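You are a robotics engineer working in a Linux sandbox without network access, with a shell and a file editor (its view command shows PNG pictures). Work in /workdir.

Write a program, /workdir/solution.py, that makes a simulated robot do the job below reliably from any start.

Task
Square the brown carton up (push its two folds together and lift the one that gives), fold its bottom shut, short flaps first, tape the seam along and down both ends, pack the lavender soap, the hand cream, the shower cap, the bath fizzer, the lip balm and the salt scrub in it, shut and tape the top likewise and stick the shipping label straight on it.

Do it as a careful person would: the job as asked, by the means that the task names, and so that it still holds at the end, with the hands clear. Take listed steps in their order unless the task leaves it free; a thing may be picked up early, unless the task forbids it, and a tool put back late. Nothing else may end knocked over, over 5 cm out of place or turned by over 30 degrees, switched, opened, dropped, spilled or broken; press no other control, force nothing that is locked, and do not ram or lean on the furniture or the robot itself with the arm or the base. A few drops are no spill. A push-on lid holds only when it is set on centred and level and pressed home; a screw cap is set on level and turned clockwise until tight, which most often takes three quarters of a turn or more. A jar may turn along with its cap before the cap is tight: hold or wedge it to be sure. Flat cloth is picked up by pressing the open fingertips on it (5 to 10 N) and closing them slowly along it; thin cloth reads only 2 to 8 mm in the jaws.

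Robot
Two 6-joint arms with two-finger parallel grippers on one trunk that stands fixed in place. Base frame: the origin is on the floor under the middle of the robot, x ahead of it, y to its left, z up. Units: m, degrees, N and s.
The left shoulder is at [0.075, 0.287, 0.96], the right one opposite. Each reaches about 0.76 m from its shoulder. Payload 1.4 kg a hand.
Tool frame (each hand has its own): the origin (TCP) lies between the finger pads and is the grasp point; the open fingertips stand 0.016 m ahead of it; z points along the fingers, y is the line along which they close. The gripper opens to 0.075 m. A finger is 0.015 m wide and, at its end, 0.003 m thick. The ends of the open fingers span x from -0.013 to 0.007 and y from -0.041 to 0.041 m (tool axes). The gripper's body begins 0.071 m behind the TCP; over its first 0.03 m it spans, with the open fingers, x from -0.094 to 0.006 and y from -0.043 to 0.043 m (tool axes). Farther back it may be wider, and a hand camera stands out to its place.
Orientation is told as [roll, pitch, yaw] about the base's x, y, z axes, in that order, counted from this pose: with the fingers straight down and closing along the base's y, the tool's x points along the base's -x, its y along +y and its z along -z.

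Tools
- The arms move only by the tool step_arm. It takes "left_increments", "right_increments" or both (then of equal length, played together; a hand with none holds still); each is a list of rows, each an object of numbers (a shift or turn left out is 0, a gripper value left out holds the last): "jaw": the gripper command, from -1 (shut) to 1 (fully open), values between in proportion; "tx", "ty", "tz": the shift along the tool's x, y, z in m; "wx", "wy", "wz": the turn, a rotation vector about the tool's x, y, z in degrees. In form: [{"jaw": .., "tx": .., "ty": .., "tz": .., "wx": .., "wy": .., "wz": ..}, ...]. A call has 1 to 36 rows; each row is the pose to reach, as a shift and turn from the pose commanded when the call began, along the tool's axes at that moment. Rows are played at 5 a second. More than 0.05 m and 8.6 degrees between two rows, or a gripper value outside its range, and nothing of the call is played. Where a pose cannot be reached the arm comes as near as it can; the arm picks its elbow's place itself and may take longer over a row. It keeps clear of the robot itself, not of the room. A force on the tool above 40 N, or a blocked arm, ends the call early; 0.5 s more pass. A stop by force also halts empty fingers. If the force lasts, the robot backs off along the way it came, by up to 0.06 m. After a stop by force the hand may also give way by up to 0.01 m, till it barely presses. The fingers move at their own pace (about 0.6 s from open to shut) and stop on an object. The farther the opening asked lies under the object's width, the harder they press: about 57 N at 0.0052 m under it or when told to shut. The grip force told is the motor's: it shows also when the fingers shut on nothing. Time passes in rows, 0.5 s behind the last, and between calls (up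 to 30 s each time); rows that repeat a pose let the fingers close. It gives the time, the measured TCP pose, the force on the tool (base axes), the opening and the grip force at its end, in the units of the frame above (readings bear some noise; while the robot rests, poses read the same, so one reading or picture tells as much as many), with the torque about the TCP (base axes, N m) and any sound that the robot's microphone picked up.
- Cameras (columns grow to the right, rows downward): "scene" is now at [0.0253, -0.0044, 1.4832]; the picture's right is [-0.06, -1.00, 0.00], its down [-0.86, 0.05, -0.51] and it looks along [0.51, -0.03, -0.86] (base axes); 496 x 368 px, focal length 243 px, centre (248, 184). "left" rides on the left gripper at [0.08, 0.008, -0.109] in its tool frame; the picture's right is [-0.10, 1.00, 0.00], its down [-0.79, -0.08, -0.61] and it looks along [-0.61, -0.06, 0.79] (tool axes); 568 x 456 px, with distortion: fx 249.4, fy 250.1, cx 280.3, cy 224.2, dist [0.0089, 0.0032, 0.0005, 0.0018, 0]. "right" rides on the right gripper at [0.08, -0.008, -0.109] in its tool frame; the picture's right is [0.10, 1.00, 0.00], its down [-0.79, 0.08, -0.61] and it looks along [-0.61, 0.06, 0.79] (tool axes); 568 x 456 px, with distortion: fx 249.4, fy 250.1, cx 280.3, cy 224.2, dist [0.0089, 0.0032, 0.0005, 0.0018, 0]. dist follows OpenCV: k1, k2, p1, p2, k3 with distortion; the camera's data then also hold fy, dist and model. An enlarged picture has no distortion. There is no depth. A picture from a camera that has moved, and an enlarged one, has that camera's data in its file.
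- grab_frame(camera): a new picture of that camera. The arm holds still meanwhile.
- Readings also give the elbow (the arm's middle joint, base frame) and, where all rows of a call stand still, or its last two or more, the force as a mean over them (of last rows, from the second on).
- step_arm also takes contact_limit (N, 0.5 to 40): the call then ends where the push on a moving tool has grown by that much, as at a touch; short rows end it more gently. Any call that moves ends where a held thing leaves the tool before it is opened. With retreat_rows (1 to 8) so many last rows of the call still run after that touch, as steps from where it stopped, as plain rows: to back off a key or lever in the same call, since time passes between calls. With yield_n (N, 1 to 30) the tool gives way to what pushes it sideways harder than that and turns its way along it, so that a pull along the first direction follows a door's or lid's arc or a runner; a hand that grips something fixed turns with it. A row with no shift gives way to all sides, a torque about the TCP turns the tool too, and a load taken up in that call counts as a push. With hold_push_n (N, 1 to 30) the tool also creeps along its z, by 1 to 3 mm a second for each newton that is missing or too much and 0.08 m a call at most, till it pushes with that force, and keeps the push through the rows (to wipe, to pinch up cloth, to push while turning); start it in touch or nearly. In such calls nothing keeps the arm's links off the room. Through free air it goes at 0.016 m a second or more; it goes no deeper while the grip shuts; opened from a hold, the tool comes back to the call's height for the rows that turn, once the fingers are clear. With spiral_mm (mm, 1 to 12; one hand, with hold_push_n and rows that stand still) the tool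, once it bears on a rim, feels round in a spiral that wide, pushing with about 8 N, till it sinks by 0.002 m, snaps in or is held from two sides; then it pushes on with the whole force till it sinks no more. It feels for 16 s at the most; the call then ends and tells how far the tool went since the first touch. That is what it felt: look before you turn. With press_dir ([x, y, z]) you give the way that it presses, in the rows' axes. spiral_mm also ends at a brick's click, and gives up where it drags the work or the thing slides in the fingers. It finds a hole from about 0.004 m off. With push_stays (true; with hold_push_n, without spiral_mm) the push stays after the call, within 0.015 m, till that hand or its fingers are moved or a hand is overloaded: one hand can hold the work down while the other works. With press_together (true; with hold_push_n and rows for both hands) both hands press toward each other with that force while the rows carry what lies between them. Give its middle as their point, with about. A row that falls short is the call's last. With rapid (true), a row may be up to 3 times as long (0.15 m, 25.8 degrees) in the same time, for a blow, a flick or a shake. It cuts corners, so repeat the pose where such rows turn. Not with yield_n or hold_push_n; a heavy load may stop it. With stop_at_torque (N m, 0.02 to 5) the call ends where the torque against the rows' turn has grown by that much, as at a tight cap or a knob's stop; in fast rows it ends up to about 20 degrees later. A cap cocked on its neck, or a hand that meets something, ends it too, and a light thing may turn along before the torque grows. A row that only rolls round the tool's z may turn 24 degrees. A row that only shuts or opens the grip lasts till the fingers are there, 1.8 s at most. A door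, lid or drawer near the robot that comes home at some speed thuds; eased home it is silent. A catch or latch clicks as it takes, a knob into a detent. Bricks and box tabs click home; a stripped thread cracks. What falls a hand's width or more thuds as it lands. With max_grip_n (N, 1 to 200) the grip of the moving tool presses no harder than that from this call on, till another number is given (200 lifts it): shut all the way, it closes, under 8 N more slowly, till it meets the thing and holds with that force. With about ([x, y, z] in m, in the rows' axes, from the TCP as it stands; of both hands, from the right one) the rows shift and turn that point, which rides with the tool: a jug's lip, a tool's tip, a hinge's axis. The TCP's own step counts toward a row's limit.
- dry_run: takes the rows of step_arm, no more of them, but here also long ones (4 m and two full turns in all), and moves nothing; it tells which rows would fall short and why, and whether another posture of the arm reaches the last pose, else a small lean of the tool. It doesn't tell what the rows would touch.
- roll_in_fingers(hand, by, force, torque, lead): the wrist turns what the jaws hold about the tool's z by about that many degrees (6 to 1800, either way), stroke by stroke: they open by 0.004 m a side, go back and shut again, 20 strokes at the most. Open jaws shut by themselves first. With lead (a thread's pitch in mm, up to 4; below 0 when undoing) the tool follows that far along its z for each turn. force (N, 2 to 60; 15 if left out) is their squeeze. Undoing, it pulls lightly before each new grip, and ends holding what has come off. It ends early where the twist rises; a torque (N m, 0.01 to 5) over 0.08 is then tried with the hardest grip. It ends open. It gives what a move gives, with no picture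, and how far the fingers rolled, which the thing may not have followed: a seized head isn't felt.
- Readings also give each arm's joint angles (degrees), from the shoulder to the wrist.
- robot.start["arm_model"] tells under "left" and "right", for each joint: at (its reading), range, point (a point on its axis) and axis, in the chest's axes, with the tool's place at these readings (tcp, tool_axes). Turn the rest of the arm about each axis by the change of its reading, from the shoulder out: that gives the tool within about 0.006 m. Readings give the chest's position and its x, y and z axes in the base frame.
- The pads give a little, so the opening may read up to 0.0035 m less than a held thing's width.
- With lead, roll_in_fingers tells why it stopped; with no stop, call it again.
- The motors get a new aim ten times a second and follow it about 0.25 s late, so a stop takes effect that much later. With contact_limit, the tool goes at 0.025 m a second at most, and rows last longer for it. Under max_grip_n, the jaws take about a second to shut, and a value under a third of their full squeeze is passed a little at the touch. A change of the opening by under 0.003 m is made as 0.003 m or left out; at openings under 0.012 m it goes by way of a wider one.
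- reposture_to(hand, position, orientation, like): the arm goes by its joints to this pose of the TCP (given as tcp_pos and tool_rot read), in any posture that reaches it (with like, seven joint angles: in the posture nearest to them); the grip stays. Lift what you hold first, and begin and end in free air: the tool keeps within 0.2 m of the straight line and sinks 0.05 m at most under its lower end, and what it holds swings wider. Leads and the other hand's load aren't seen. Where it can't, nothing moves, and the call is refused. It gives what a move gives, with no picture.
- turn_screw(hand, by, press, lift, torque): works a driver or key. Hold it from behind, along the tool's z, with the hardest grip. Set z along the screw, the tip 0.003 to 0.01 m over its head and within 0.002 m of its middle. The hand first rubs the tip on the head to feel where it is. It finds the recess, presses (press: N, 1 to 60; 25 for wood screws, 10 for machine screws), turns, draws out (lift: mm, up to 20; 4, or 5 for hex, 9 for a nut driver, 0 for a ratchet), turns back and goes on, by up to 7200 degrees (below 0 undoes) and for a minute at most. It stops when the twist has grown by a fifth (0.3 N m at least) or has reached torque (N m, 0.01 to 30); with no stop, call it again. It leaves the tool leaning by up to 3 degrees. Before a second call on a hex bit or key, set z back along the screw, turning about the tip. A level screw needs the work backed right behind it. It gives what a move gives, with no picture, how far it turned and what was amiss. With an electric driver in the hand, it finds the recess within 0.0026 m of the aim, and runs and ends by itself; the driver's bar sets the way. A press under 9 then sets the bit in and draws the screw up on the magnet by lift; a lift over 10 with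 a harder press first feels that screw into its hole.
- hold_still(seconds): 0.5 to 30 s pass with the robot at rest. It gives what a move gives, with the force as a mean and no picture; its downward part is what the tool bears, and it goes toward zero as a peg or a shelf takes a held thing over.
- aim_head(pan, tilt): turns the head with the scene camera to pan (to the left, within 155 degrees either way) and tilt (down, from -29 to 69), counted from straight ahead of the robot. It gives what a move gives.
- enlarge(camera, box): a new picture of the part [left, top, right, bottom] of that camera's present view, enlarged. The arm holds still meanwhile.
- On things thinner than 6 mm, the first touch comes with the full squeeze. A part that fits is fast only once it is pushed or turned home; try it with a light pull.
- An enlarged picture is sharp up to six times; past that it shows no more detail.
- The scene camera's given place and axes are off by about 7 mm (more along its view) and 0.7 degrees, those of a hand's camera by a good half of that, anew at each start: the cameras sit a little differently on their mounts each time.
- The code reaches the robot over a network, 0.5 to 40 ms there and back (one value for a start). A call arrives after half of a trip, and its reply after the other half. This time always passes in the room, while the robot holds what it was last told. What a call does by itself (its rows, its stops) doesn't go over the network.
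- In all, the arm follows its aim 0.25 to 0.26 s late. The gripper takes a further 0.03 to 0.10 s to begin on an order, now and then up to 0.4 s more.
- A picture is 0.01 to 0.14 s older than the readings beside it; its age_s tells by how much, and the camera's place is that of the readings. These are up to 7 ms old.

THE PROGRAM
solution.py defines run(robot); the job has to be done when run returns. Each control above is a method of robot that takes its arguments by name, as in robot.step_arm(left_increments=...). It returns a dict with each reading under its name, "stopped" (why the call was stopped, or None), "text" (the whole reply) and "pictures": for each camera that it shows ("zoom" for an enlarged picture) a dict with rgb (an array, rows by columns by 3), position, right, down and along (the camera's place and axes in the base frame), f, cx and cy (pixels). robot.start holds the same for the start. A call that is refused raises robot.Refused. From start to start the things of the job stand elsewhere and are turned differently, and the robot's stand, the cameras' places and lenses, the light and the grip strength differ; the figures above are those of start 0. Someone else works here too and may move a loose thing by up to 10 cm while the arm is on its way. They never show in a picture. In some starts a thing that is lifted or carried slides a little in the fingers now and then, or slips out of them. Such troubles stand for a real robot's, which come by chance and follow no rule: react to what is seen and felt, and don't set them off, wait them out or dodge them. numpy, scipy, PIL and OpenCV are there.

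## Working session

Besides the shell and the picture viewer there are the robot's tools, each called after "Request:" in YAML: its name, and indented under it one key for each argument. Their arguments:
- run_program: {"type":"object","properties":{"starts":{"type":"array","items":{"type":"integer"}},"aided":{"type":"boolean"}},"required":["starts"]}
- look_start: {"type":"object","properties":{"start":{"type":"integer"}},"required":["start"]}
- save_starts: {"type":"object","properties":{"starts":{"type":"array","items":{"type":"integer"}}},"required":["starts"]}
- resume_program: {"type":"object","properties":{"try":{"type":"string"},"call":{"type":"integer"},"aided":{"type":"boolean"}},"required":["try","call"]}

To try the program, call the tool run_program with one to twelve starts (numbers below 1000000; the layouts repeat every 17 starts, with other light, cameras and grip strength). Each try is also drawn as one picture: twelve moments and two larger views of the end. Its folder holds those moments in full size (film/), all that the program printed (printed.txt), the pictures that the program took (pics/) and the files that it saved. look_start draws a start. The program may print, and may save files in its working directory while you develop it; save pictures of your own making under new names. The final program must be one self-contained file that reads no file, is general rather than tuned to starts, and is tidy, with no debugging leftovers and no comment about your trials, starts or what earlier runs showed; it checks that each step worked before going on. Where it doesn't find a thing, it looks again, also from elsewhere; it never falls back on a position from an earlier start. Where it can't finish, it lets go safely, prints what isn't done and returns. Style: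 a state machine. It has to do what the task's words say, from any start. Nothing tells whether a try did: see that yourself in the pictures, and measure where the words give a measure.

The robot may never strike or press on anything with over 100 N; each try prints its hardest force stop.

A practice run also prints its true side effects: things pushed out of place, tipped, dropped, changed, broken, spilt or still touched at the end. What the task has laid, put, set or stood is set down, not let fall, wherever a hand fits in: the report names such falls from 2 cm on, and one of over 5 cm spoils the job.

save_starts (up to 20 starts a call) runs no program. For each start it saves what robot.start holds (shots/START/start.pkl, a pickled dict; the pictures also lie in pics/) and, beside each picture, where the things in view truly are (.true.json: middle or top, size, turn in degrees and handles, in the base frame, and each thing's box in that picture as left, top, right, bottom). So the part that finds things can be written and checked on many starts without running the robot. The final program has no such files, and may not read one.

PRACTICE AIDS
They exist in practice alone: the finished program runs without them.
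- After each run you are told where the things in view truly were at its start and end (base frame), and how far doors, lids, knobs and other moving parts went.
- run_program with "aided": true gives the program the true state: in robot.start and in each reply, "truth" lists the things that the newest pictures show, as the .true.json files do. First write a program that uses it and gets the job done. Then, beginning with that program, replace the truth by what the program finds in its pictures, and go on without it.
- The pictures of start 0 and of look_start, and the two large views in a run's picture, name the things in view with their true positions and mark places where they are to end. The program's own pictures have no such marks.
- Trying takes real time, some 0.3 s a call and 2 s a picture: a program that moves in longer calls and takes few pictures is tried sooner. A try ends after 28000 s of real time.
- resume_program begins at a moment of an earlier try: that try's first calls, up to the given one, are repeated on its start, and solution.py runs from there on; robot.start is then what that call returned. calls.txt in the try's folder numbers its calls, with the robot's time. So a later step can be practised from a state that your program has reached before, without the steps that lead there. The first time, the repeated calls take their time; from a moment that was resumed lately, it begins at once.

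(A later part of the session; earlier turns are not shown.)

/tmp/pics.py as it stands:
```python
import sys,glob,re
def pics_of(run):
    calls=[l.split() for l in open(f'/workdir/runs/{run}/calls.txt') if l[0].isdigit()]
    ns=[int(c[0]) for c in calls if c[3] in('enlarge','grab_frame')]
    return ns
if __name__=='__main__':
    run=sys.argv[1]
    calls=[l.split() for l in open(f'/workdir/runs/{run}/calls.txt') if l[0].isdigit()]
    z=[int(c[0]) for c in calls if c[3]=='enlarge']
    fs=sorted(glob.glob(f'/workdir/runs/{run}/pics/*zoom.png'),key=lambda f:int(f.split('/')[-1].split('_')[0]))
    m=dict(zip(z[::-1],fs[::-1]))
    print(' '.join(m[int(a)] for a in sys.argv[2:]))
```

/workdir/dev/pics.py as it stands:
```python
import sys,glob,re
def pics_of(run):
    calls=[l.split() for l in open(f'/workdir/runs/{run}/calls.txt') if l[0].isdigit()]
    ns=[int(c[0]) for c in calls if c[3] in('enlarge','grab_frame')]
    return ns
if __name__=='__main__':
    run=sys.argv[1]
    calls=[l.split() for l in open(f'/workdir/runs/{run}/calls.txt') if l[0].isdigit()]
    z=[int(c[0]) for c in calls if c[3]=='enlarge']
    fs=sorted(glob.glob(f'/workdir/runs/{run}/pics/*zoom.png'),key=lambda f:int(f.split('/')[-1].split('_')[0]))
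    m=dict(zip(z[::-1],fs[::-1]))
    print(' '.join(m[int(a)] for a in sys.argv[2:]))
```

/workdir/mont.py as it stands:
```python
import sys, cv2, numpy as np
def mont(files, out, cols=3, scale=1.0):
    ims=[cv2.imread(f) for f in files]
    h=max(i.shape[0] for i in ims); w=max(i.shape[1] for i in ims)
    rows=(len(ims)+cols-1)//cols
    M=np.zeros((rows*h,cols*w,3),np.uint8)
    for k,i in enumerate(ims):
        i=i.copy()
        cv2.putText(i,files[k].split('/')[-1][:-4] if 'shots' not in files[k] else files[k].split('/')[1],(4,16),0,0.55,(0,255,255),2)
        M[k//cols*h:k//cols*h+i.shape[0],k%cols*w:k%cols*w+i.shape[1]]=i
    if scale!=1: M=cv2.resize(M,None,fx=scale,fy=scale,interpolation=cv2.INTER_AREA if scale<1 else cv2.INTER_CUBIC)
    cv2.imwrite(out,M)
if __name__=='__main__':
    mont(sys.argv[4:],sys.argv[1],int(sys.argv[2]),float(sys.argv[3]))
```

Request:
run_program:
  starts: [34,36,57,66]

```text
start 34: the program ran to its end; ended at 1202 s after 891 calls; force stops 0; side effects: none; picture: runs/094_start34/film.png
truly, at the start (base frame, m): brown carton middle [0.478, 0.149, 0.742], turned -69.0 degrees; lavender soap middle [0.606, -0.259, 0.758], turned 125.0 degrees; brown carton inside top [0.436, 0.133, 0.818], turned -69.0 degrees; hand cream middle [0.526, -0.292, 0.759], turned 119.0 degrees; shower cap middle [0.464, -0.354, 0.757], turned 125.0 degrees; bath fizzer middle [0.403, -0.256, 0.762], turned 119.0 degrees; lip balm middle [0.471, -0.204, 0.754], turned 122.0 degrees; salt scrub middle [0.547, -0.172, 0.762], turned 122.0 degrees; brown carton left bottom flap middle [0.386, 0.151, 0.748], turned to 0.0 degrees (shut 90.0, open 0.0); brown carton front bottom flap middle [0.395, 0.117, 0.742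], turned to 0.0 degrees (shut 90.0, open 0.0); brown carton left wall middle [0.465, 0.182, 0.748], turned to 2.0 degrees (shut 90.0, open 0.0); brown carton back bottom flap middle [0.449, -0.023, 0.751], turned to 0.0 degrees (shut 90.0, open 0.0); brown carton right bottom flap middle [0.465, -0.054, 0.744], turned to -0.0 degrees (shut 90.0, open 0.0); brown carton left top flap middle [0.545, 0.213, 0.748], turned to 0.0 degrees (shut 90.0, open 0.0); brown carton back wall middle [0.532, 0.01, 0.751], turned to 178.0 degrees (shut 90.0, open 0.0); brown carton front top flap middle [0.561, 0.181, 0.742], turned to 0.0 degrees (shut 90.0, open 0.0)
truly, at the end (base frame, m): brown carton middle [0.376, 0.08, 0.792], turned 37.0 degrees; shipping label middle [0.406, 0.051, 0.845], turned -52.0 degrees
truly, parts that move: brown carton left bottom flap turns from 90 (shut) to 0 (open) degrees: 0 at the start, 0 to 130.2 on the way, 89.7 at the end; brown carton front bottom flap turns from 90 (shut) to 0 (open) degrees: 0 at the start, -2.5 to 90.3 on the way, 90 at the end; brown carton left wall turns from 90 (shut) to 0 (open) degrees: 2 at the start, 2 to 135 on the way, 89.1 at the end; brown carton back bottom flap turns from 90 (shut) to 0 (open) degrees: 0 at the start, -34.7 to 90.3 on the way, 90 at the end; brown carton right bottom flap turns from 90 (shut) to 0 (open) degrees: -0 at the start, -0 to 126.4 on the way, 89.7 at the end; brown carton left top flap turns from 90 (shut) to 0 (open) degrees: 0 at the start, -4.3 to 136.3 on the way, 90 at the end; brown carton back wall turns from 90 (shut) to 0 (open) degrees: 178 at the start, 45 to 178 on the way, 90.9 at the end; brown carton front top flap turns from 90 (shut) to 0 (open) degrees: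 0 at the start, -1.5 to 90.3 on the way, 90.2 at the end
1 s: measuring the cameras and arms
60 s: finding the things
60 s: making room round the carton
110 s: making room round the carton
134 s: making room round the carton
134 s: squaring the carton up
169 s: bending its walls square
196 s: standing it on end
221 s: laying the tape gun ready
240 s: folding the first short flap
288 s: folding the second short flap
333 s: folding the first long flap
379 s: folding the second long flap
409 s: taping the seam
536 s: tipping the carton over
603 s: setting it upright
626 s: packing
659 s: packing
690 s: packing
723 s: packing
757 s: packing
790 s: packing
830 s: folding the first short flap
875 s: folding the second short flap
914 s: folding the first long flap
957 s: folding the second long flap
984 s: taping the seam
1109 s: peeling the label off its feeder
1126 s: laying the label on
1137 s: rubbing the label down
1178 s: putting the tape gun back
The job is done.

start 36: the program ran to its end; ended at 1223 s after 908 calls; force stops 0; side effects: none; picture: runs/094_start36/film.png
truly, at the start (base frame, m): lavender soap middle [0.496, -0.318, 0.758], turned 63.0 degrees; brown carton inside top [0.405, 0.276, 0.818], turned -112.0 degrees; hand cream middle [0.43, -0.262, 0.759], turned 57.0 degrees; shower cap middle [0.347, -0.237, 0.757], turned 63.0 degrees; bath fizzer middle [0.405, -0.138, 0.762], turned 57.0 degrees; lip balm middle [0.482, -0.173, 0.754], turned 60.0 degrees; salt scrub middle [0.546, -0.226, 0.762], turned 60.0 degrees; shipping label middle [0.593, 0.422, 0.815], turned -98.0 degrees; brown carton back bottom flap middle [0.308, 0.154, 0.751], turned to 0.0 degrees (shut 90.0, open 0.0); brown carton front bottom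 flap middle [0.364, 0.293, 0.742], turned to 0.0 degrees (shut 90.0, open 0.0); brown carton left bottom flap middle [0.381, 0.324, 0.748], turned to 0.0 degrees (shut 90.0, open 0.0); brown carton right bottom flap middle [0.299, 0.12, 0.744], turned to -0.0 degrees (shut 90.0, open 0.0); brown carton back wall middle [0.391, 0.121, 0.751], turned to 178.0 degrees (shut 90.0, open 0.0); brown carton right wall middle [0.377, 0.088, 0.744], turned to 2.0 degrees (shut 90.0, open 0.0); gift tray middle [0.448, -0.232, 0.745], turned 60.0 degrees; brown carton left wall middle [0.46, 0.292, 0.748], turned to 2.0 degrees (shut 90.0, open 0.0)
truly, at the end (base frame, m): brown carton middle [0.365, 0.129, 0.792], turned 35.0 degrees; shipping label middle [0.393, 0.101, 0.845], turned -56.0 degrees; red tape gun middle [0.381, 0.582, 0.769], turned 4.0 degrees
truly, parts that move: brown carton back bottom flap turns from 90 (shut) to 0 (open) degrees: 0 at the start, -29.5 to 90.3 on the way, 90 at the end; brown carton front bottom flap turns from 90 (shut) to 0 (open) degrees: 0 at the start, -2 to 90.3 on the way, 90 at the end; brown carton left bottom flap turns from 90 (shut) to 0 (open) degrees: 0 at the start, -0.5 to 127.5 on the way, 89.7 at the end; brown carton right bottom flap turns from 90 (shut) to 0 (open) degrees: -0 at the start, -0 to 126.8 on the way, 89.7 at the end; brown carton back wall turns from 90 (shut) to 0 (open) degrees: 178 at the start, 45 to 178 on the way, 90.9 at the end; brown carton right wall turns from 90 (shut) to 0 (open) degrees: 2 at the start, 2 to 135 on the way, 89.1 at the end; brown carton left wall turns from 90 (shut) to 0 (open) degrees: 2 at the start, 2 to 135 on the way, 89.1 at the end; brown carton right top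 flap turns from 90 (shut) to 0 (open) degrees: -0 at the start, -23.3 to 129.7 on the way, 89.9 at the end
1 s: measuring the cameras and arms
61 s: finding the things
61 s: making room round the carton
110 s: making room round the carton
110 s: squaring the carton up
146 s: bending its walls square
172 s: standing it on end
Trouble: the flap is not between the fingers
194 s: standing it on end
228 s: laying the tape gun ready
249 s: folding the first short flap
300 s: folding the second short flap
346 s: folding the first long flap
393 s: folding the second long flap
424 s: taping the seam
554 s: tipping the carton over
619 s: setting it upright
642 s: packing
676 s: packing
709 s: packing
742 s: packing
773 s: packing
808 s: packing
846 s: folding the first short flap
888 s: folding the second short flap
925 s: folding the first long flap
971 s: folding the second long flap
1000 s: taping the seam
1128 s: peeling the label off its feeder
1147 s: laying the label on
1160 s: rubbing the label down
1199 s: putting the tape gun back
The job is done.

start 57: the program ran to its end; ended at 1188 s after 882 calls; force stops 0; side effects: none; picture: runs/094_start57/film.png
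truly, at the start (base frame, m): lavender soap middle [0.429, -0.475, 0.758], turned 25.0 degrees; brown carton inside top [0.407, 0.117, 0.818], turned -112.0 degrees; hand cream middle [0.411, -0.39, 0.759], turned 19.0 degrees; shower cap middle [0.36, -0.319, 0.757], turned 25.0 degrees; bath fizzer middle [0.466, -0.276, 0.762], turned 19.0 degrees; lip balm middle [0.506, -0.351, 0.754], turned 22.0 degrees; salt scrub middle [0.525, -0.432, 0.762], turned 22.0 degrees; shipping label middle [0.64, 0.229, 0.815], turned -69.0 degrees; brown carton front bottom flap middle [0.366, 0.133, 0.742], turned to 0.0 degrees (shut 90.0, open 0.0); brown carton back bottom flap middle [0.31, -0.006, 0.751], turned to 0.0 degrees (shut 90.0, open 0.0); brown carton left bottom flap middle [0.383, 0.164, 0.748], turned to 0.0 degrees (shut 90.0, open 0.0); brown carton right wall middle [0.379, -0.072, 0.744], turned to 2.0 degrees (shut 90.0, open 0.0); brown carton right bottom flap middle [0.3, -0.04, 0.744], turned to -0.0 degrees (shut 90.0, open 0.0); brown carton left wall middle [0.462, 0.133, 0.748], turned to 2.0 degrees (shut 90.0, open 0.0); brown carton back wall middle [0.392, -0.039, 0.751], turned to 178.0 degrees (shut 90.0, open 0.0); brown carton right top flap middle [0.458, -0.103, 0.744], turned to -0.0 degrees (shut 90.0, open 0.0)
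truly, at the end (base frame, m): brown carton middle [0.361, 0.068, 0.792], turned 34.0 degrees; shipping label middle [0.394, 0.036, 0.845], turned -55.0 degrees
truly, parts that move: brown carton front bottom flap turns from 90 (shut) to 0 (open) degrees: 0 at the start, -2 to 90.3 on the way, 90 at the end; brown carton back bottom flap turns from 90 (shut) to 0 (open) degrees: 0 at the start, -16.1 to 90.3 on the way, 90 at the end; brown carton left bottom flap turns from 90 (shut) to 0 (open) degrees: 0 at the start, -0.3 to 130.8 on the way, 89.7 at the end; brown carton right wall turns from 90 (shut) to 0 (open) degrees: 2 at the start, 2 to 92.2 on the way, 89.1 at the end; brown carton right bottom flap turns from 90 (shut) to 0 (open) degrees: -0 at the start, -0 to 127.3 on the way, 89.7 at the end; brown carton left wall turns from 90 (shut) to 0 (open) degrees: 2 at the start, 2 to 135 on the way, 89.1 at the end; brown carton back wall turns from 90 (shut) to 0 (open) degrees: 178 at the start, 45 to 178 on the way, 90.9 at the end; brown carton right top flap turns from 90 (shut) to 0 (open) degrees: -0 at the start, -28.4 to 131.3 on the way, 90 at the end
1 s: measuring the cameras and arms
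62 s: finding the things
62 s: making room round the carton
109 s: making room round the carton
109 s: squaring the carton up
144 s: bending its walls square
173 s: standing it on end
198 s: laying the tape gun ready
219 s: folding the first short flap
268 s: folding the second short flap
312 s: folding the first long flap
358 s: folding the second long flap
386 s: taping the seam
519 s: tipping the carton over
585 s: setting it upright
610 s: packing
642 s: packing
675 s: packing
707 s: packing
739 s: packing
773 s: packing
812 s: folding the first short flap
853 s: folding the second short flap
892 s: folding the first long flap
935 s: folding the second long flap
963 s: taping the seam
1091 s: peeling the label off its feeder
1106 s: laying the label on
1119 s: rubbing the label down
1160 s: putting the tape gun back
The job is done.

start 66: the program ran to its end; ended at 929 s after 637 calls; force stops 0; side effects: none; picture: runs/094_start66/film.png
truly, at the start (base frame, m): lavender soap middle [0.244, -0.321, 0.758], turned 18.0 degrees; brown carton inside top [0.245, 0.23, 0.818], turned -90.0 degrees; hand cream middle [0.236, -0.235, 0.759], turned 12.0 degrees; shower cap middle [0.195, -0.158, 0.757], turned 18.0 degrees; bath fizzer middle [0.306, -0.128, 0.762], turned 12.0 degrees; lip balm middle [0.336, -0.208, 0.754], turned 15.0 degrees; salt scrub middle [0.344, -0.291, 0.762], turned 15.0 degrees; shipping label middle [0.489, 0.355, 0.815], turned -90.0 degrees; brown carton front top flap middle [0.379, 0.23, 0.742], turned to 0.0 degrees (shut 90.0, open 0.0); brown carton left top flap middle [0.375, 0.265, 0.748], turned to 0.0 degrees (shut 90.0, open 0.0); brown carton left wall middle [0.29, 0.265, 0.748], turned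 to 2.0 degrees (shut 90.0, open 0.0); brown carton back top flap middle [0.379, 0.08, 0.751], turned to 0.0 degrees (shut 90.0, open 0.0); brown carton back wall middle [0.29, 0.08, 0.751], turned to 178.0 degrees (shut 90.0, open 0.0); brown carton right wall middle [0.29, 0.045, 0.744], turned to 2.0 degrees (shut 90.0, open 0.0); brown carton right top flap middle [0.375, 0.045, 0.744], turned to -0.0 degrees (shut 90.0, open 0.0); gift tray middle [0.27, -0.226, 0.745], turned 15.0 degrees
truly, at the end (base frame, m): brown carton middle [0.525, 0.232, 0.792], turned -1.0 degrees; lavender soap middle [0.244, -0.321, 0.758], turned 18.0 degrees; hand cream middle [0.236, -0.235, 0.759], turned 12.0 degrees; shower cap middle [0.195, -0.158, 0.757], turned 18.0 degrees; bath fizzer middle [0.306, -0.128, 0.762], turned 12.0 degrees; lip balm middle [0.336, -0.208, 0.754], turned 15.0 degrees; salt scrub middle [0.344, -0.291, 0.762], turned 15.0 degrees; shipping label middle [0.489, 0.355, 0.815], turned -90.0 degrees; red tape gun middle [0.317, 0.542, 0.769], turned -47.0 degrees
truly, parts that move: brown carton front top flap turns from 90 (shut) to 0 (open) degrees: 0 at the start, 0 to 1.7 on the way, 0.4 at the end; brown carton left top flap turns from 90 (shut) to 0 (open) degrees: 0 at the start, 0 to 4.2 on the way, 1.3 at the end; brown carton left wall turns from 90 (shut) to 0 (open) degrees: 2 at the start, 2 to 135 on the way, 88.8 at the end; brown carton back top flap turns from 90 (shut) to 0 (open) degrees: 0 at the start, -1 to 0.8 on the way, 0.8 at the end; brown carton back wall turns from 90 (shut) to 0 (open) degrees: 178 at the start, 45 to 178 on the way, 91.2 at the end; brown carton right wall turns from 90 (shut) to 0 (open) degrees: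 2 at the start, 2 to 92.7 on the way, 88.7 at the end; brown carton right top flap turns from 90 (shut) to 0 (open) degrees: -0 at the start, -8.5 to 13.3 on the way, 5.8 at the end; brown carton right bottom flap turns from 90 (shut) to 0 (open) degrees: -0 at the start, -0 to 126.9 on the way, 89.8 at the end
1 s: measuring the cameras and arms
62 s: finding the things
62 s: making room round the carton
Trouble: the carton has moved
104 s: making room round the carton
Trouble: the carton has moved
130 s: making room round the carton
Trouble: the carton has moved
156 s: making room round the carton
188 s: making room round the carton
206 s: making room round the carton
206 s: squaring the carton up
241 s: bending its walls square
269 s: standing it on end
Trouble: the flap is not between the fingers
291 s: standing it on end
325 s: laying the tape gun ready
343 s: folding the first short flap
393 s: folding the second short flap
438 s: folding the first long flap
483 s: folding the second long flap
512 s: taping the seam
646 s: tipping the carton over
764 s: setting it upright
Trouble: something has slipped from the left hand
793 s: setting it upright
Trouble: the carton has moved
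853 s: setting it upright
Trouble: the flap is not between the fingers
889 s: setting it upright
Trouble: the flap is not between the fingers
Not done: setting it upright, and all that comes after it.
```

View /workdir/runs/094_start66/film.png

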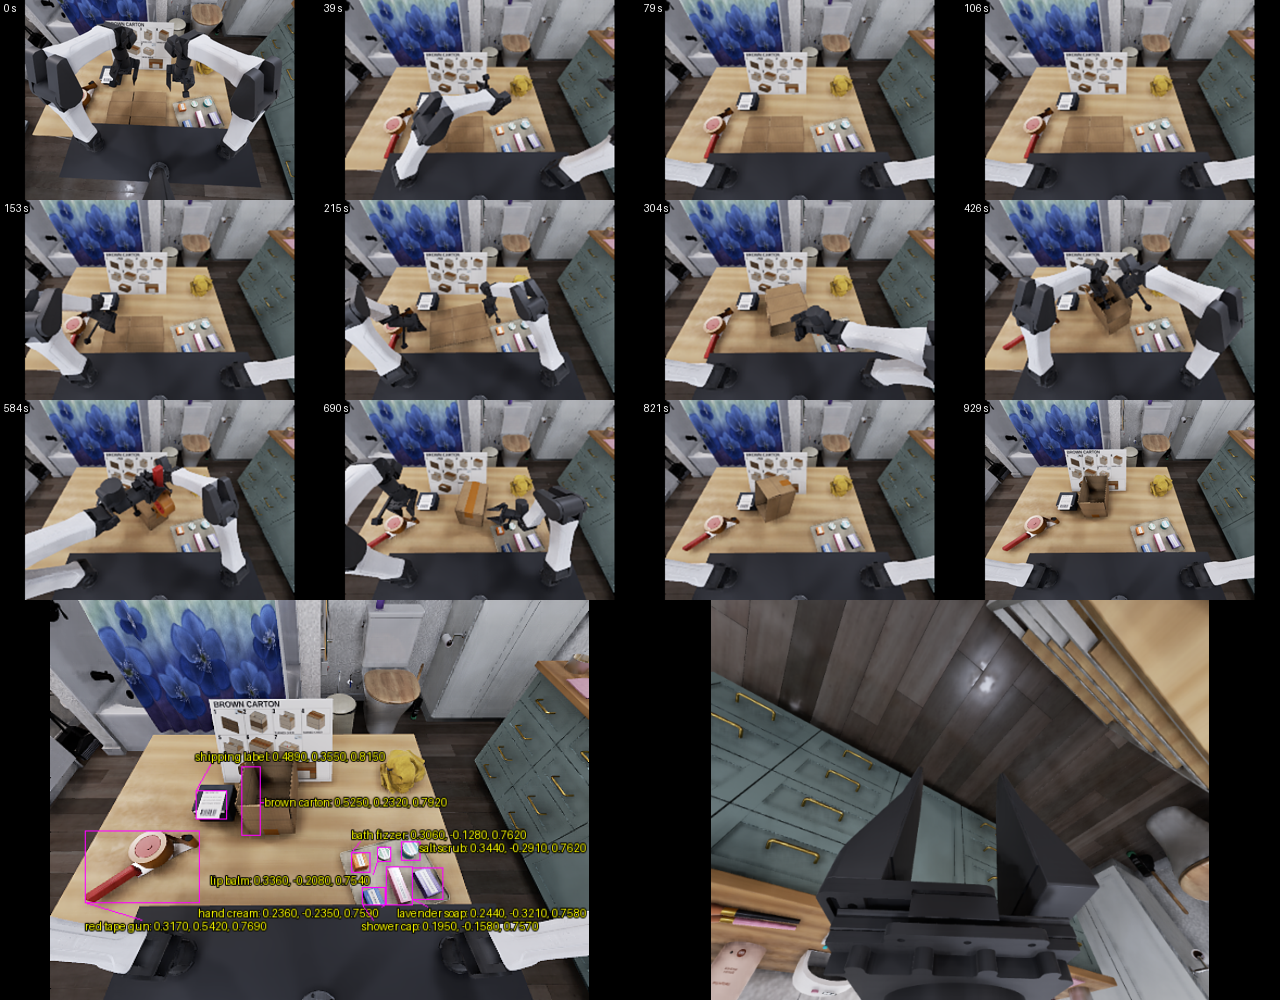

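```bash
cd /workdir; ls runs/094_start66; ls runs/094_start66/pics | wc -l; awk '$2>60 && $2<210' runs/094_start66/calls.txt | grep -v step_arm | tr '\n' ';' | cut -c1-2500; echo; awk '$2>640' runs/094_start66/calls.txt | grep -v step_arm | tr '\n' ';'
```

```text
calls.txt
film
film.png
pics
printed.txt
solution.py
450
46 68.2 s enlarge;47 69.2 s enlarge;48 69.7 s enlarge;49 70.4 s enlarge;50 70.8 s enlarge;51 72.8 s enlarge;52 73.5 s enlarge;53 74.5 s enlarge;54 74.9 s enlarge;55 75.8 s enlarge;56 76.2 s enlarge;57 77.0 s enlarge;58 77.5 s enlarge;59 78.2 s enlarge;60 78.7 s enlarge;61 79.2 s enlarge;62 79.7 s enlarge;63 80.3 s enlarge;64 80.7 s enlarge;65 81.4 s enlarge;66 81.8 s enlarge;67 82.4 s enlarge;68 82.8 s enlarge;71 92.7 s enlarge;72 93.2 s enlarge;75 103.7 s enlarge;76 104.2 s enlarge;77 104.5 s enlarge;78 105.0 s enlarge;79 105.3 s enlarge;80 105.7 s enlarge;81 106.1 s enlarge;82 106.5 s enlarge;83 106.9 s enlarge;84 107.3 s enlarge;85 107.6 s enlarge;86 108.0 s enlarge;89 118.5 s enlarge;90 119.0 s enlarge;93 129.8 s enlarge;94 130.2 s enlarge;95 130.6 s enlarge;96 131.1 s enlarge;97 131.4 s enlarge;98 131.8 s enlarge;99 132.2 s enlarge;100 132.6 s enlarge;101 133.0 s enlarge;102 133.4 s enlarge;103 133.8 s enlarge;104 134.1 s enlarge;107 144.8 s enlarge;108 145.3 s enlarge;111 156.2 s enlarge;112 156.6 s enlarge;113 157.0 s enlarge;114 157.5 s enlarge;115 157.8 s enlarge;116 158.2 s enlarge;117 158.6 s enlarge;118 159.0 s enlarge;119 159.4 s enlarge;120 159.8 s enlarge;121 160.2 s enlarge;122 160.6 s enlarge;125 171.2 s enlarge;126 171.7 s enlarge;142 187.8 s enlarge;145 191.5 s enlarge;162 205.6 s enlarge;165 209.6 s enlarge;

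473 641.5 s enlarge;475 645.7 s grab_frame;478 656.0 s enlarge;482 666.4 s enlarge;483 667.0 s enlarge;486 676.2 s enlarge;487 676.7 s enlarge;497 693.9 s enlarge;498 694.5 s enlarge;501 704.4 s enlarge;502 704.9 s enlarge;512 721.6 s enlarge;513 722.3 s enlarge;516 735.8 s enlarge;517 736.3 s enlarge;535 764.2 s enlarge;536 764.9 s enlarge;538 773.1 s enlarge;539 773.5 s enlarge;547 787.1 s reposture_to;549 793.1 s reposture_to;550 793.2 s enlarge;551 793.6 s enlarge;552 795.5 s enlarge;553 801.1 s enlarge;554 801.5 s enlarge;555 801.8 s enlarge;556 802.1 s enlarge;557 802.6 s enlarge;558 802.9 s enlarge;559 803.3 s enlarge;560 803.6 s enlarge;561 804.0 s enlarge;562 804.6 s enlarge;564 812.2 s enlarge;567 821.1 s enlarge;568 821.5 s enlarge;569 821.9 s enlarge;570 823.3 s enlarge;571 824.9 s enlarge;573 833.4 s grab_frame;575 844.3 s enlarge;577 849.2 s grab_frame;579 857.0 s enlarge;580 858.3 s enlarge;581 858.7 s enlarge;582 859.0 s enlarge;583 859.3 s enlarge;584 859.7 s enlarge;585 860.1 s enlarge;586 860.5 s enlarge;587 860.8 s enlarge;588 861.2 s enlarge;589 861.8 s enlarge;591 871.3 s enlarge;592 871.8 s enlarge;601 888.8 s enlarge;602 889.1 s enlarge;603 889.5 s enlarge;604 891.1 s enlarge;605 891.4 s enlarge;606 891.8 s enlarge;607 892.2 s enlarge;608 892.6 s enlarge;609 893.0 s enlarge;610 893.3 s enlarge;611 893.6 s enlarge;612 894.0 s enlarge;613 894.7 s enlarge;615 904.7 s enlarge;616 905.1 s enlarge;625 922.9 s enlarge;626 923.3 s enlarge;627 923.7 s enlarge;628 925.2 s enlarge;629 925.5 s enlarge;630 925.8 s enlarge;631 926.2 s enlarge;632 926.6 s enlarge;633 927.0 s enlarge;634 927.4 s enlarge;635 927.7 s enlarge;636 928.0 s enlarge;637 928.7 s enlarge;
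```

```bash
cd /workdir; python3 mont.py pics/m.png 4 0.7 $(python3 dev/pics.py 094_start66 497 512 535 539 550 552 564 567 575 592 601 625) && echo ok; sed -n '537,550p' runs/094_start66/calls.txt | tr '\n' ';'
```

```text
ok
537 773.1 s step_arm;538 773.1 s enlarge;539 773.5 s enlarge;540 775.7 s step_arm;541 777.1 s step_arm;542 778.2 s step_arm;543 779.7 s step_arm;544 781.6 s step_arm;545 783.6 s step_arm;546 786.3 s step_arm;547 787.1 s reposture_to;548 792.4 s step_arm;549 793.1 s reposture_to;550 793.2 s enlarge;
```

View /workdir/pics/m.png

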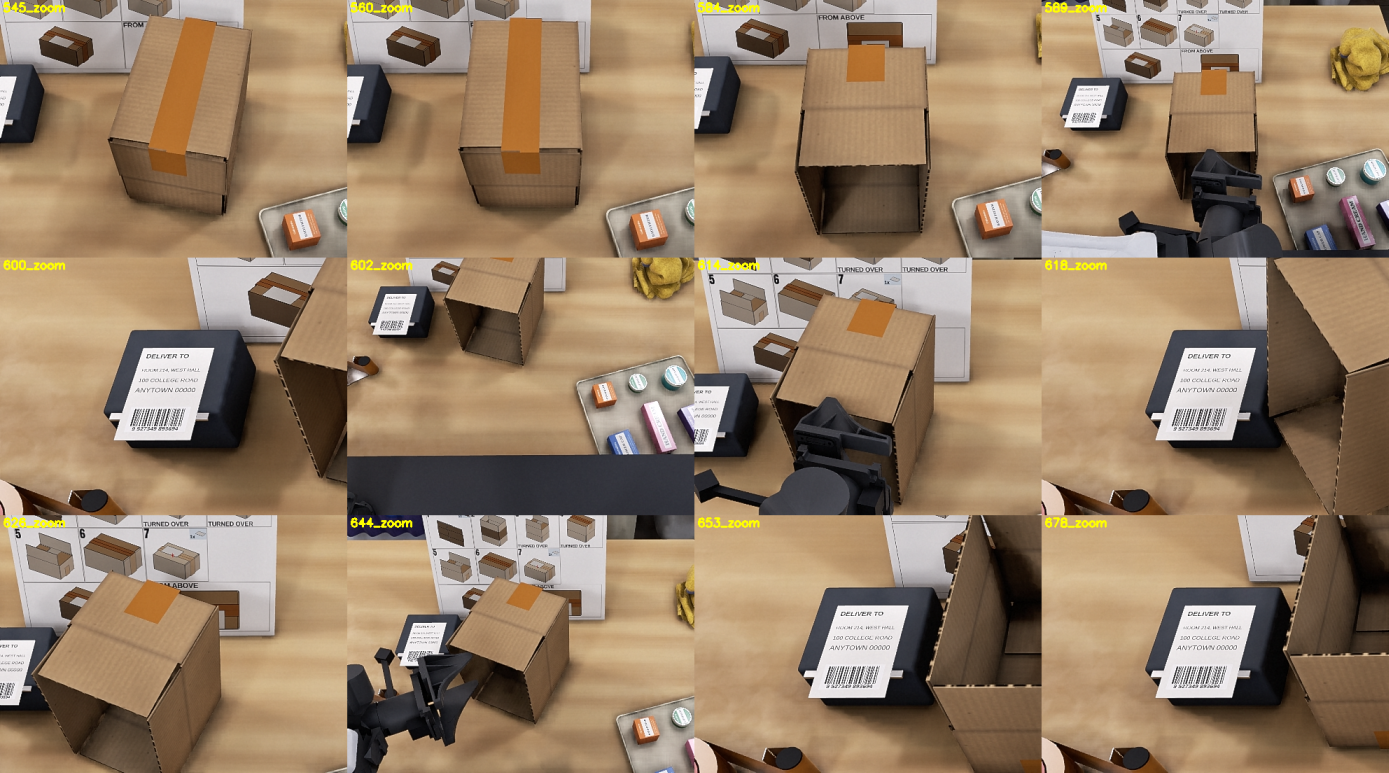

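```bash
cd /workdir; for d in runs/08[4-9]* runs/09[0-3]*; do grep -E "   stand \(|\] pinched" $d/log.txt 2>/dev/null | sed 's/   stand //' | paste - - | sed "s/^/$(basename $d) /"; done | cut -c1-130 | sort -t, -k3,3n -k4,4n
```

```text
089_start22 (-0.02, 30, 34, -1)	[183] pinched r [354  53 927] e[ 9 -1 11] 4d F[-1  1  0] w3
084_start18 (-0.02, 30, 34, 1)	[542] pinched l [329 -18 998] e[ 7  0 10] 3d F[ 0  1 -1] w5
084_start25 (-0.02, 30, 34, 1)	[463] pinched l [ 302  -17 1005] e[ 8 -3 17] 4d F[ 1  1 -5] w3
084_start31 (-0.02, 20, 34, 1)	[552] pinched l [ 365   86 1005] e[10 -4 17] 5d F[ 2  2 -3] w3
084_start33 (-0.02, 30, 34, 1)	[460] pinched l [362 -20 999] e[ 7 -2 12] 4d F[ 1  2 -4] w3
089_start17 (-0.02, 30, 34, 1)	[628] pinched l [ 364   78 1005] e[ 9 -5 18] 4d F[ 0  1 -2] w3
089_start19 (-0.02, 10, 34, 1)	[478] pinched l [333  84 997] e[ 7 -2  7] 3d F[ 0  1 -2] w5
090_start26 (-0.02, 20, 34, 1)	[428] pinched l [333  20 999] e[ 8  1 12] 4d F[-1 -1 -2] w3
090_start28 (-0.02, 20, 34, 1)	[476] pinched l [ 333  -15 1001] e[ 8  4 14] 4d F[ 1  1 -3] w3
091_start24 (-0.02, 30, 34, 1)	[477] pinched l [ 364   16 1005] e[ 9 -4 16] 5d F[ 1  1 -3] w4
091_start29 (-0.02, 30, 34, 1)	[463] pinched l [ 359   82 1001] e[ 8 -3 12] 4d F[ 0  1 -3] w4
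091_start35 (-0.02, 30, 34, 1)	[452] pinched l [330 -18 997] e[5 0 8] 3d F[ 1  0 -1] w5
091_start37 (-0.02, 20, 34, 1)	[495] pinched l [ 333   66 1002] e[ 8  0 13] 4d F[ 1  2 -3] w4
091_start39 (-0.02, 40, 34, 1)	[476] pinched l [ 364   11 1006] e[ 8 -5 18] 5d F[ 0  0 -2] w3
091_start42 (-0.02, 30, 34, 1)	[444] pinched l [ 301  -20 1002] e[ 6 -2 15] 4d F[ 1  0 -4] w3
091_start47 (-0.02, 20, 34, 1)	[445] pinched l [329  88 998] e[ 7  0 10] 4d F[ 1  2 -2] w5
091_start48 (-0.02, 20, 34, 1)	[471] pinched l [ 364   87 1006] e[10 -1 17] 5d F[ 0  0 -3] w3
091_start49 (-0.02, 10, 34, 1)	[472] pinched l [330  64 996] e[ 4 -2  5] 2d F[0 0 0] w4
091_start50 (-0.02, 30, 34, 1)	[446] pinched l [362 -15 997] e[ 8 -1  9] 3d F[ 0 -1 -1] w4
084_start18 (0, 30, 42, -1)	[147] pinched r [340  48 928] e[ 9 -3  9] 4d F[ 0  1 -1] w4
090_start27 (-0.02, 20, 42, -1)	[184] pinched r [337 -40 930] e[6 2 5] 3d F[-1  0  1] w5
091_start24 (0, 30, 42, -1)	[181] pinched r [328  85 930] e[ 9 -3 10] 4d F[ 0  1 -1] w5
091_start35 (0, 30, 42, -1)	[156] pinched r [332  48 932] e[10  0 11] 4d F[ 0  0 -2] w4
091_start37 (-0.04, 20, 42, -1)	[199] pinched r [335  18 935] e[ 9  5 13] 4d F[-1  1  0] w5
091_start39 (-0.04, 20, 42, -1)	[180] pinched r [314  42 929] e[ 8 -3  8] 4d F[-1  0  0] w5
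091_start48 (-0.02, 30, 42, -1)	[157] pinched r [321  80 929] e[ 8 -2  6] 3d F[-1  0  1] w5
091_start49 (-0.02, 30, 42, -1)	[173] pinched r [322  38 939] e[13  9 18] 6d F[ 0  0 -1] w3
093_start49 (-0.02, 40, 42, -1)	[236] pinched r [369  22 938] e[12  6 17] 6d F[-1  0  0] w4
090_start27 (-0.02, 20, 42, 1)	[484] pinched l [ 333  -19 1000] e[7 0 7] 3d F[ 0  0 -2] w5
091_start38 (-0.02, 30, 42, 1)	[512] pinched l [ 297  -16 1000] e[6 0 6] 2d F[0 0 0] w5
084_start25 (-0.02, 30, 50, -1)	[147] pinched r [331  32 937] e[11  4 15] 4d F[-1  0  1] w3
084_start31 (-0.02, 30, 50, -1)	[163] pinched r [308  83 932] e[ 7 -1  4] 3d F[-1 -1  1] w6
084_start33 (0, 30, 50, -1)	[162] pinched r [335  46 934] e[14 -1 11] 5d F[ 0  1 -1] w3
089_start17 (-0.02, 30, 50, -1)	[161] pinched r [337  59 936] e[15  0 12] 5d F[ 0  1 -1] w3
089_start19 (0, 30, 50, -1)	[191] pinched r [320 109 933] e[12 -2  8] 4d F[ 0  1 -1] w5
089_start22 (-0.02, 30, 50, -1)	[161] pinched r [310  61 922] e[ 1 -1 -2] 0d F[1 0 2] w0
089_start23 (-0.02, 20, 50, -1)	[148] pinched r [325 -12 929] e[ 9 -2  6] 3d F[0 1 0] w3
090_start26 (-0.02, 20, 50, -1)	[147] pinched r [311  36 930] e[6 4 3] 3d F[0 0 1] w6
090_start27 (-0.02, 20, 50, -1)	[161] pinched r [303 -50 928] e[ 0  1 -2] 0d F[0 0 1] w0
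091_start29 (-0.02, 30, 50, -1)	[155] pinched r [322  65 928] e[9 1 7] 3d F[ 0 -1  0] w3
091_start38 (0, 20, 50, -1)	[156] pinched r [323 -93 938] e[11  7 12] 4d F[0 0 1] w6
091_start40 (-0.02, 20, 50, -1)	[156] pinched r [323  58 934] e[12 -2 10] 6d F[ 0  2 -1] w3
091_start42 (-0.02, 20, 50, -1)	[155] pinched r [327  33 933] e[10  2 10] 3d F[0 0 0] w5
091_start47 (-0.02, 30, 50, -1)	[157] pinched r [301  64 930] e[7 0 3] 2d F[0 0 1] w6
091_start50 (-0.04, 20, 50, -1)	[159] pinched r [326 -26 931] e[11 -1  9] 4d F[ 0  1 -1] w4
090_start28 (-0.02, 20, 57, -1)	[193] pinched r [319  40 935] e[10  1  7] 4d F[-1 -1  0] w5
093_start49 (-0.02, 30, 57, -1)	[213] pinched r [285  11 932] e[1 1 0] 0d F[ 0 -1  2] w0
```

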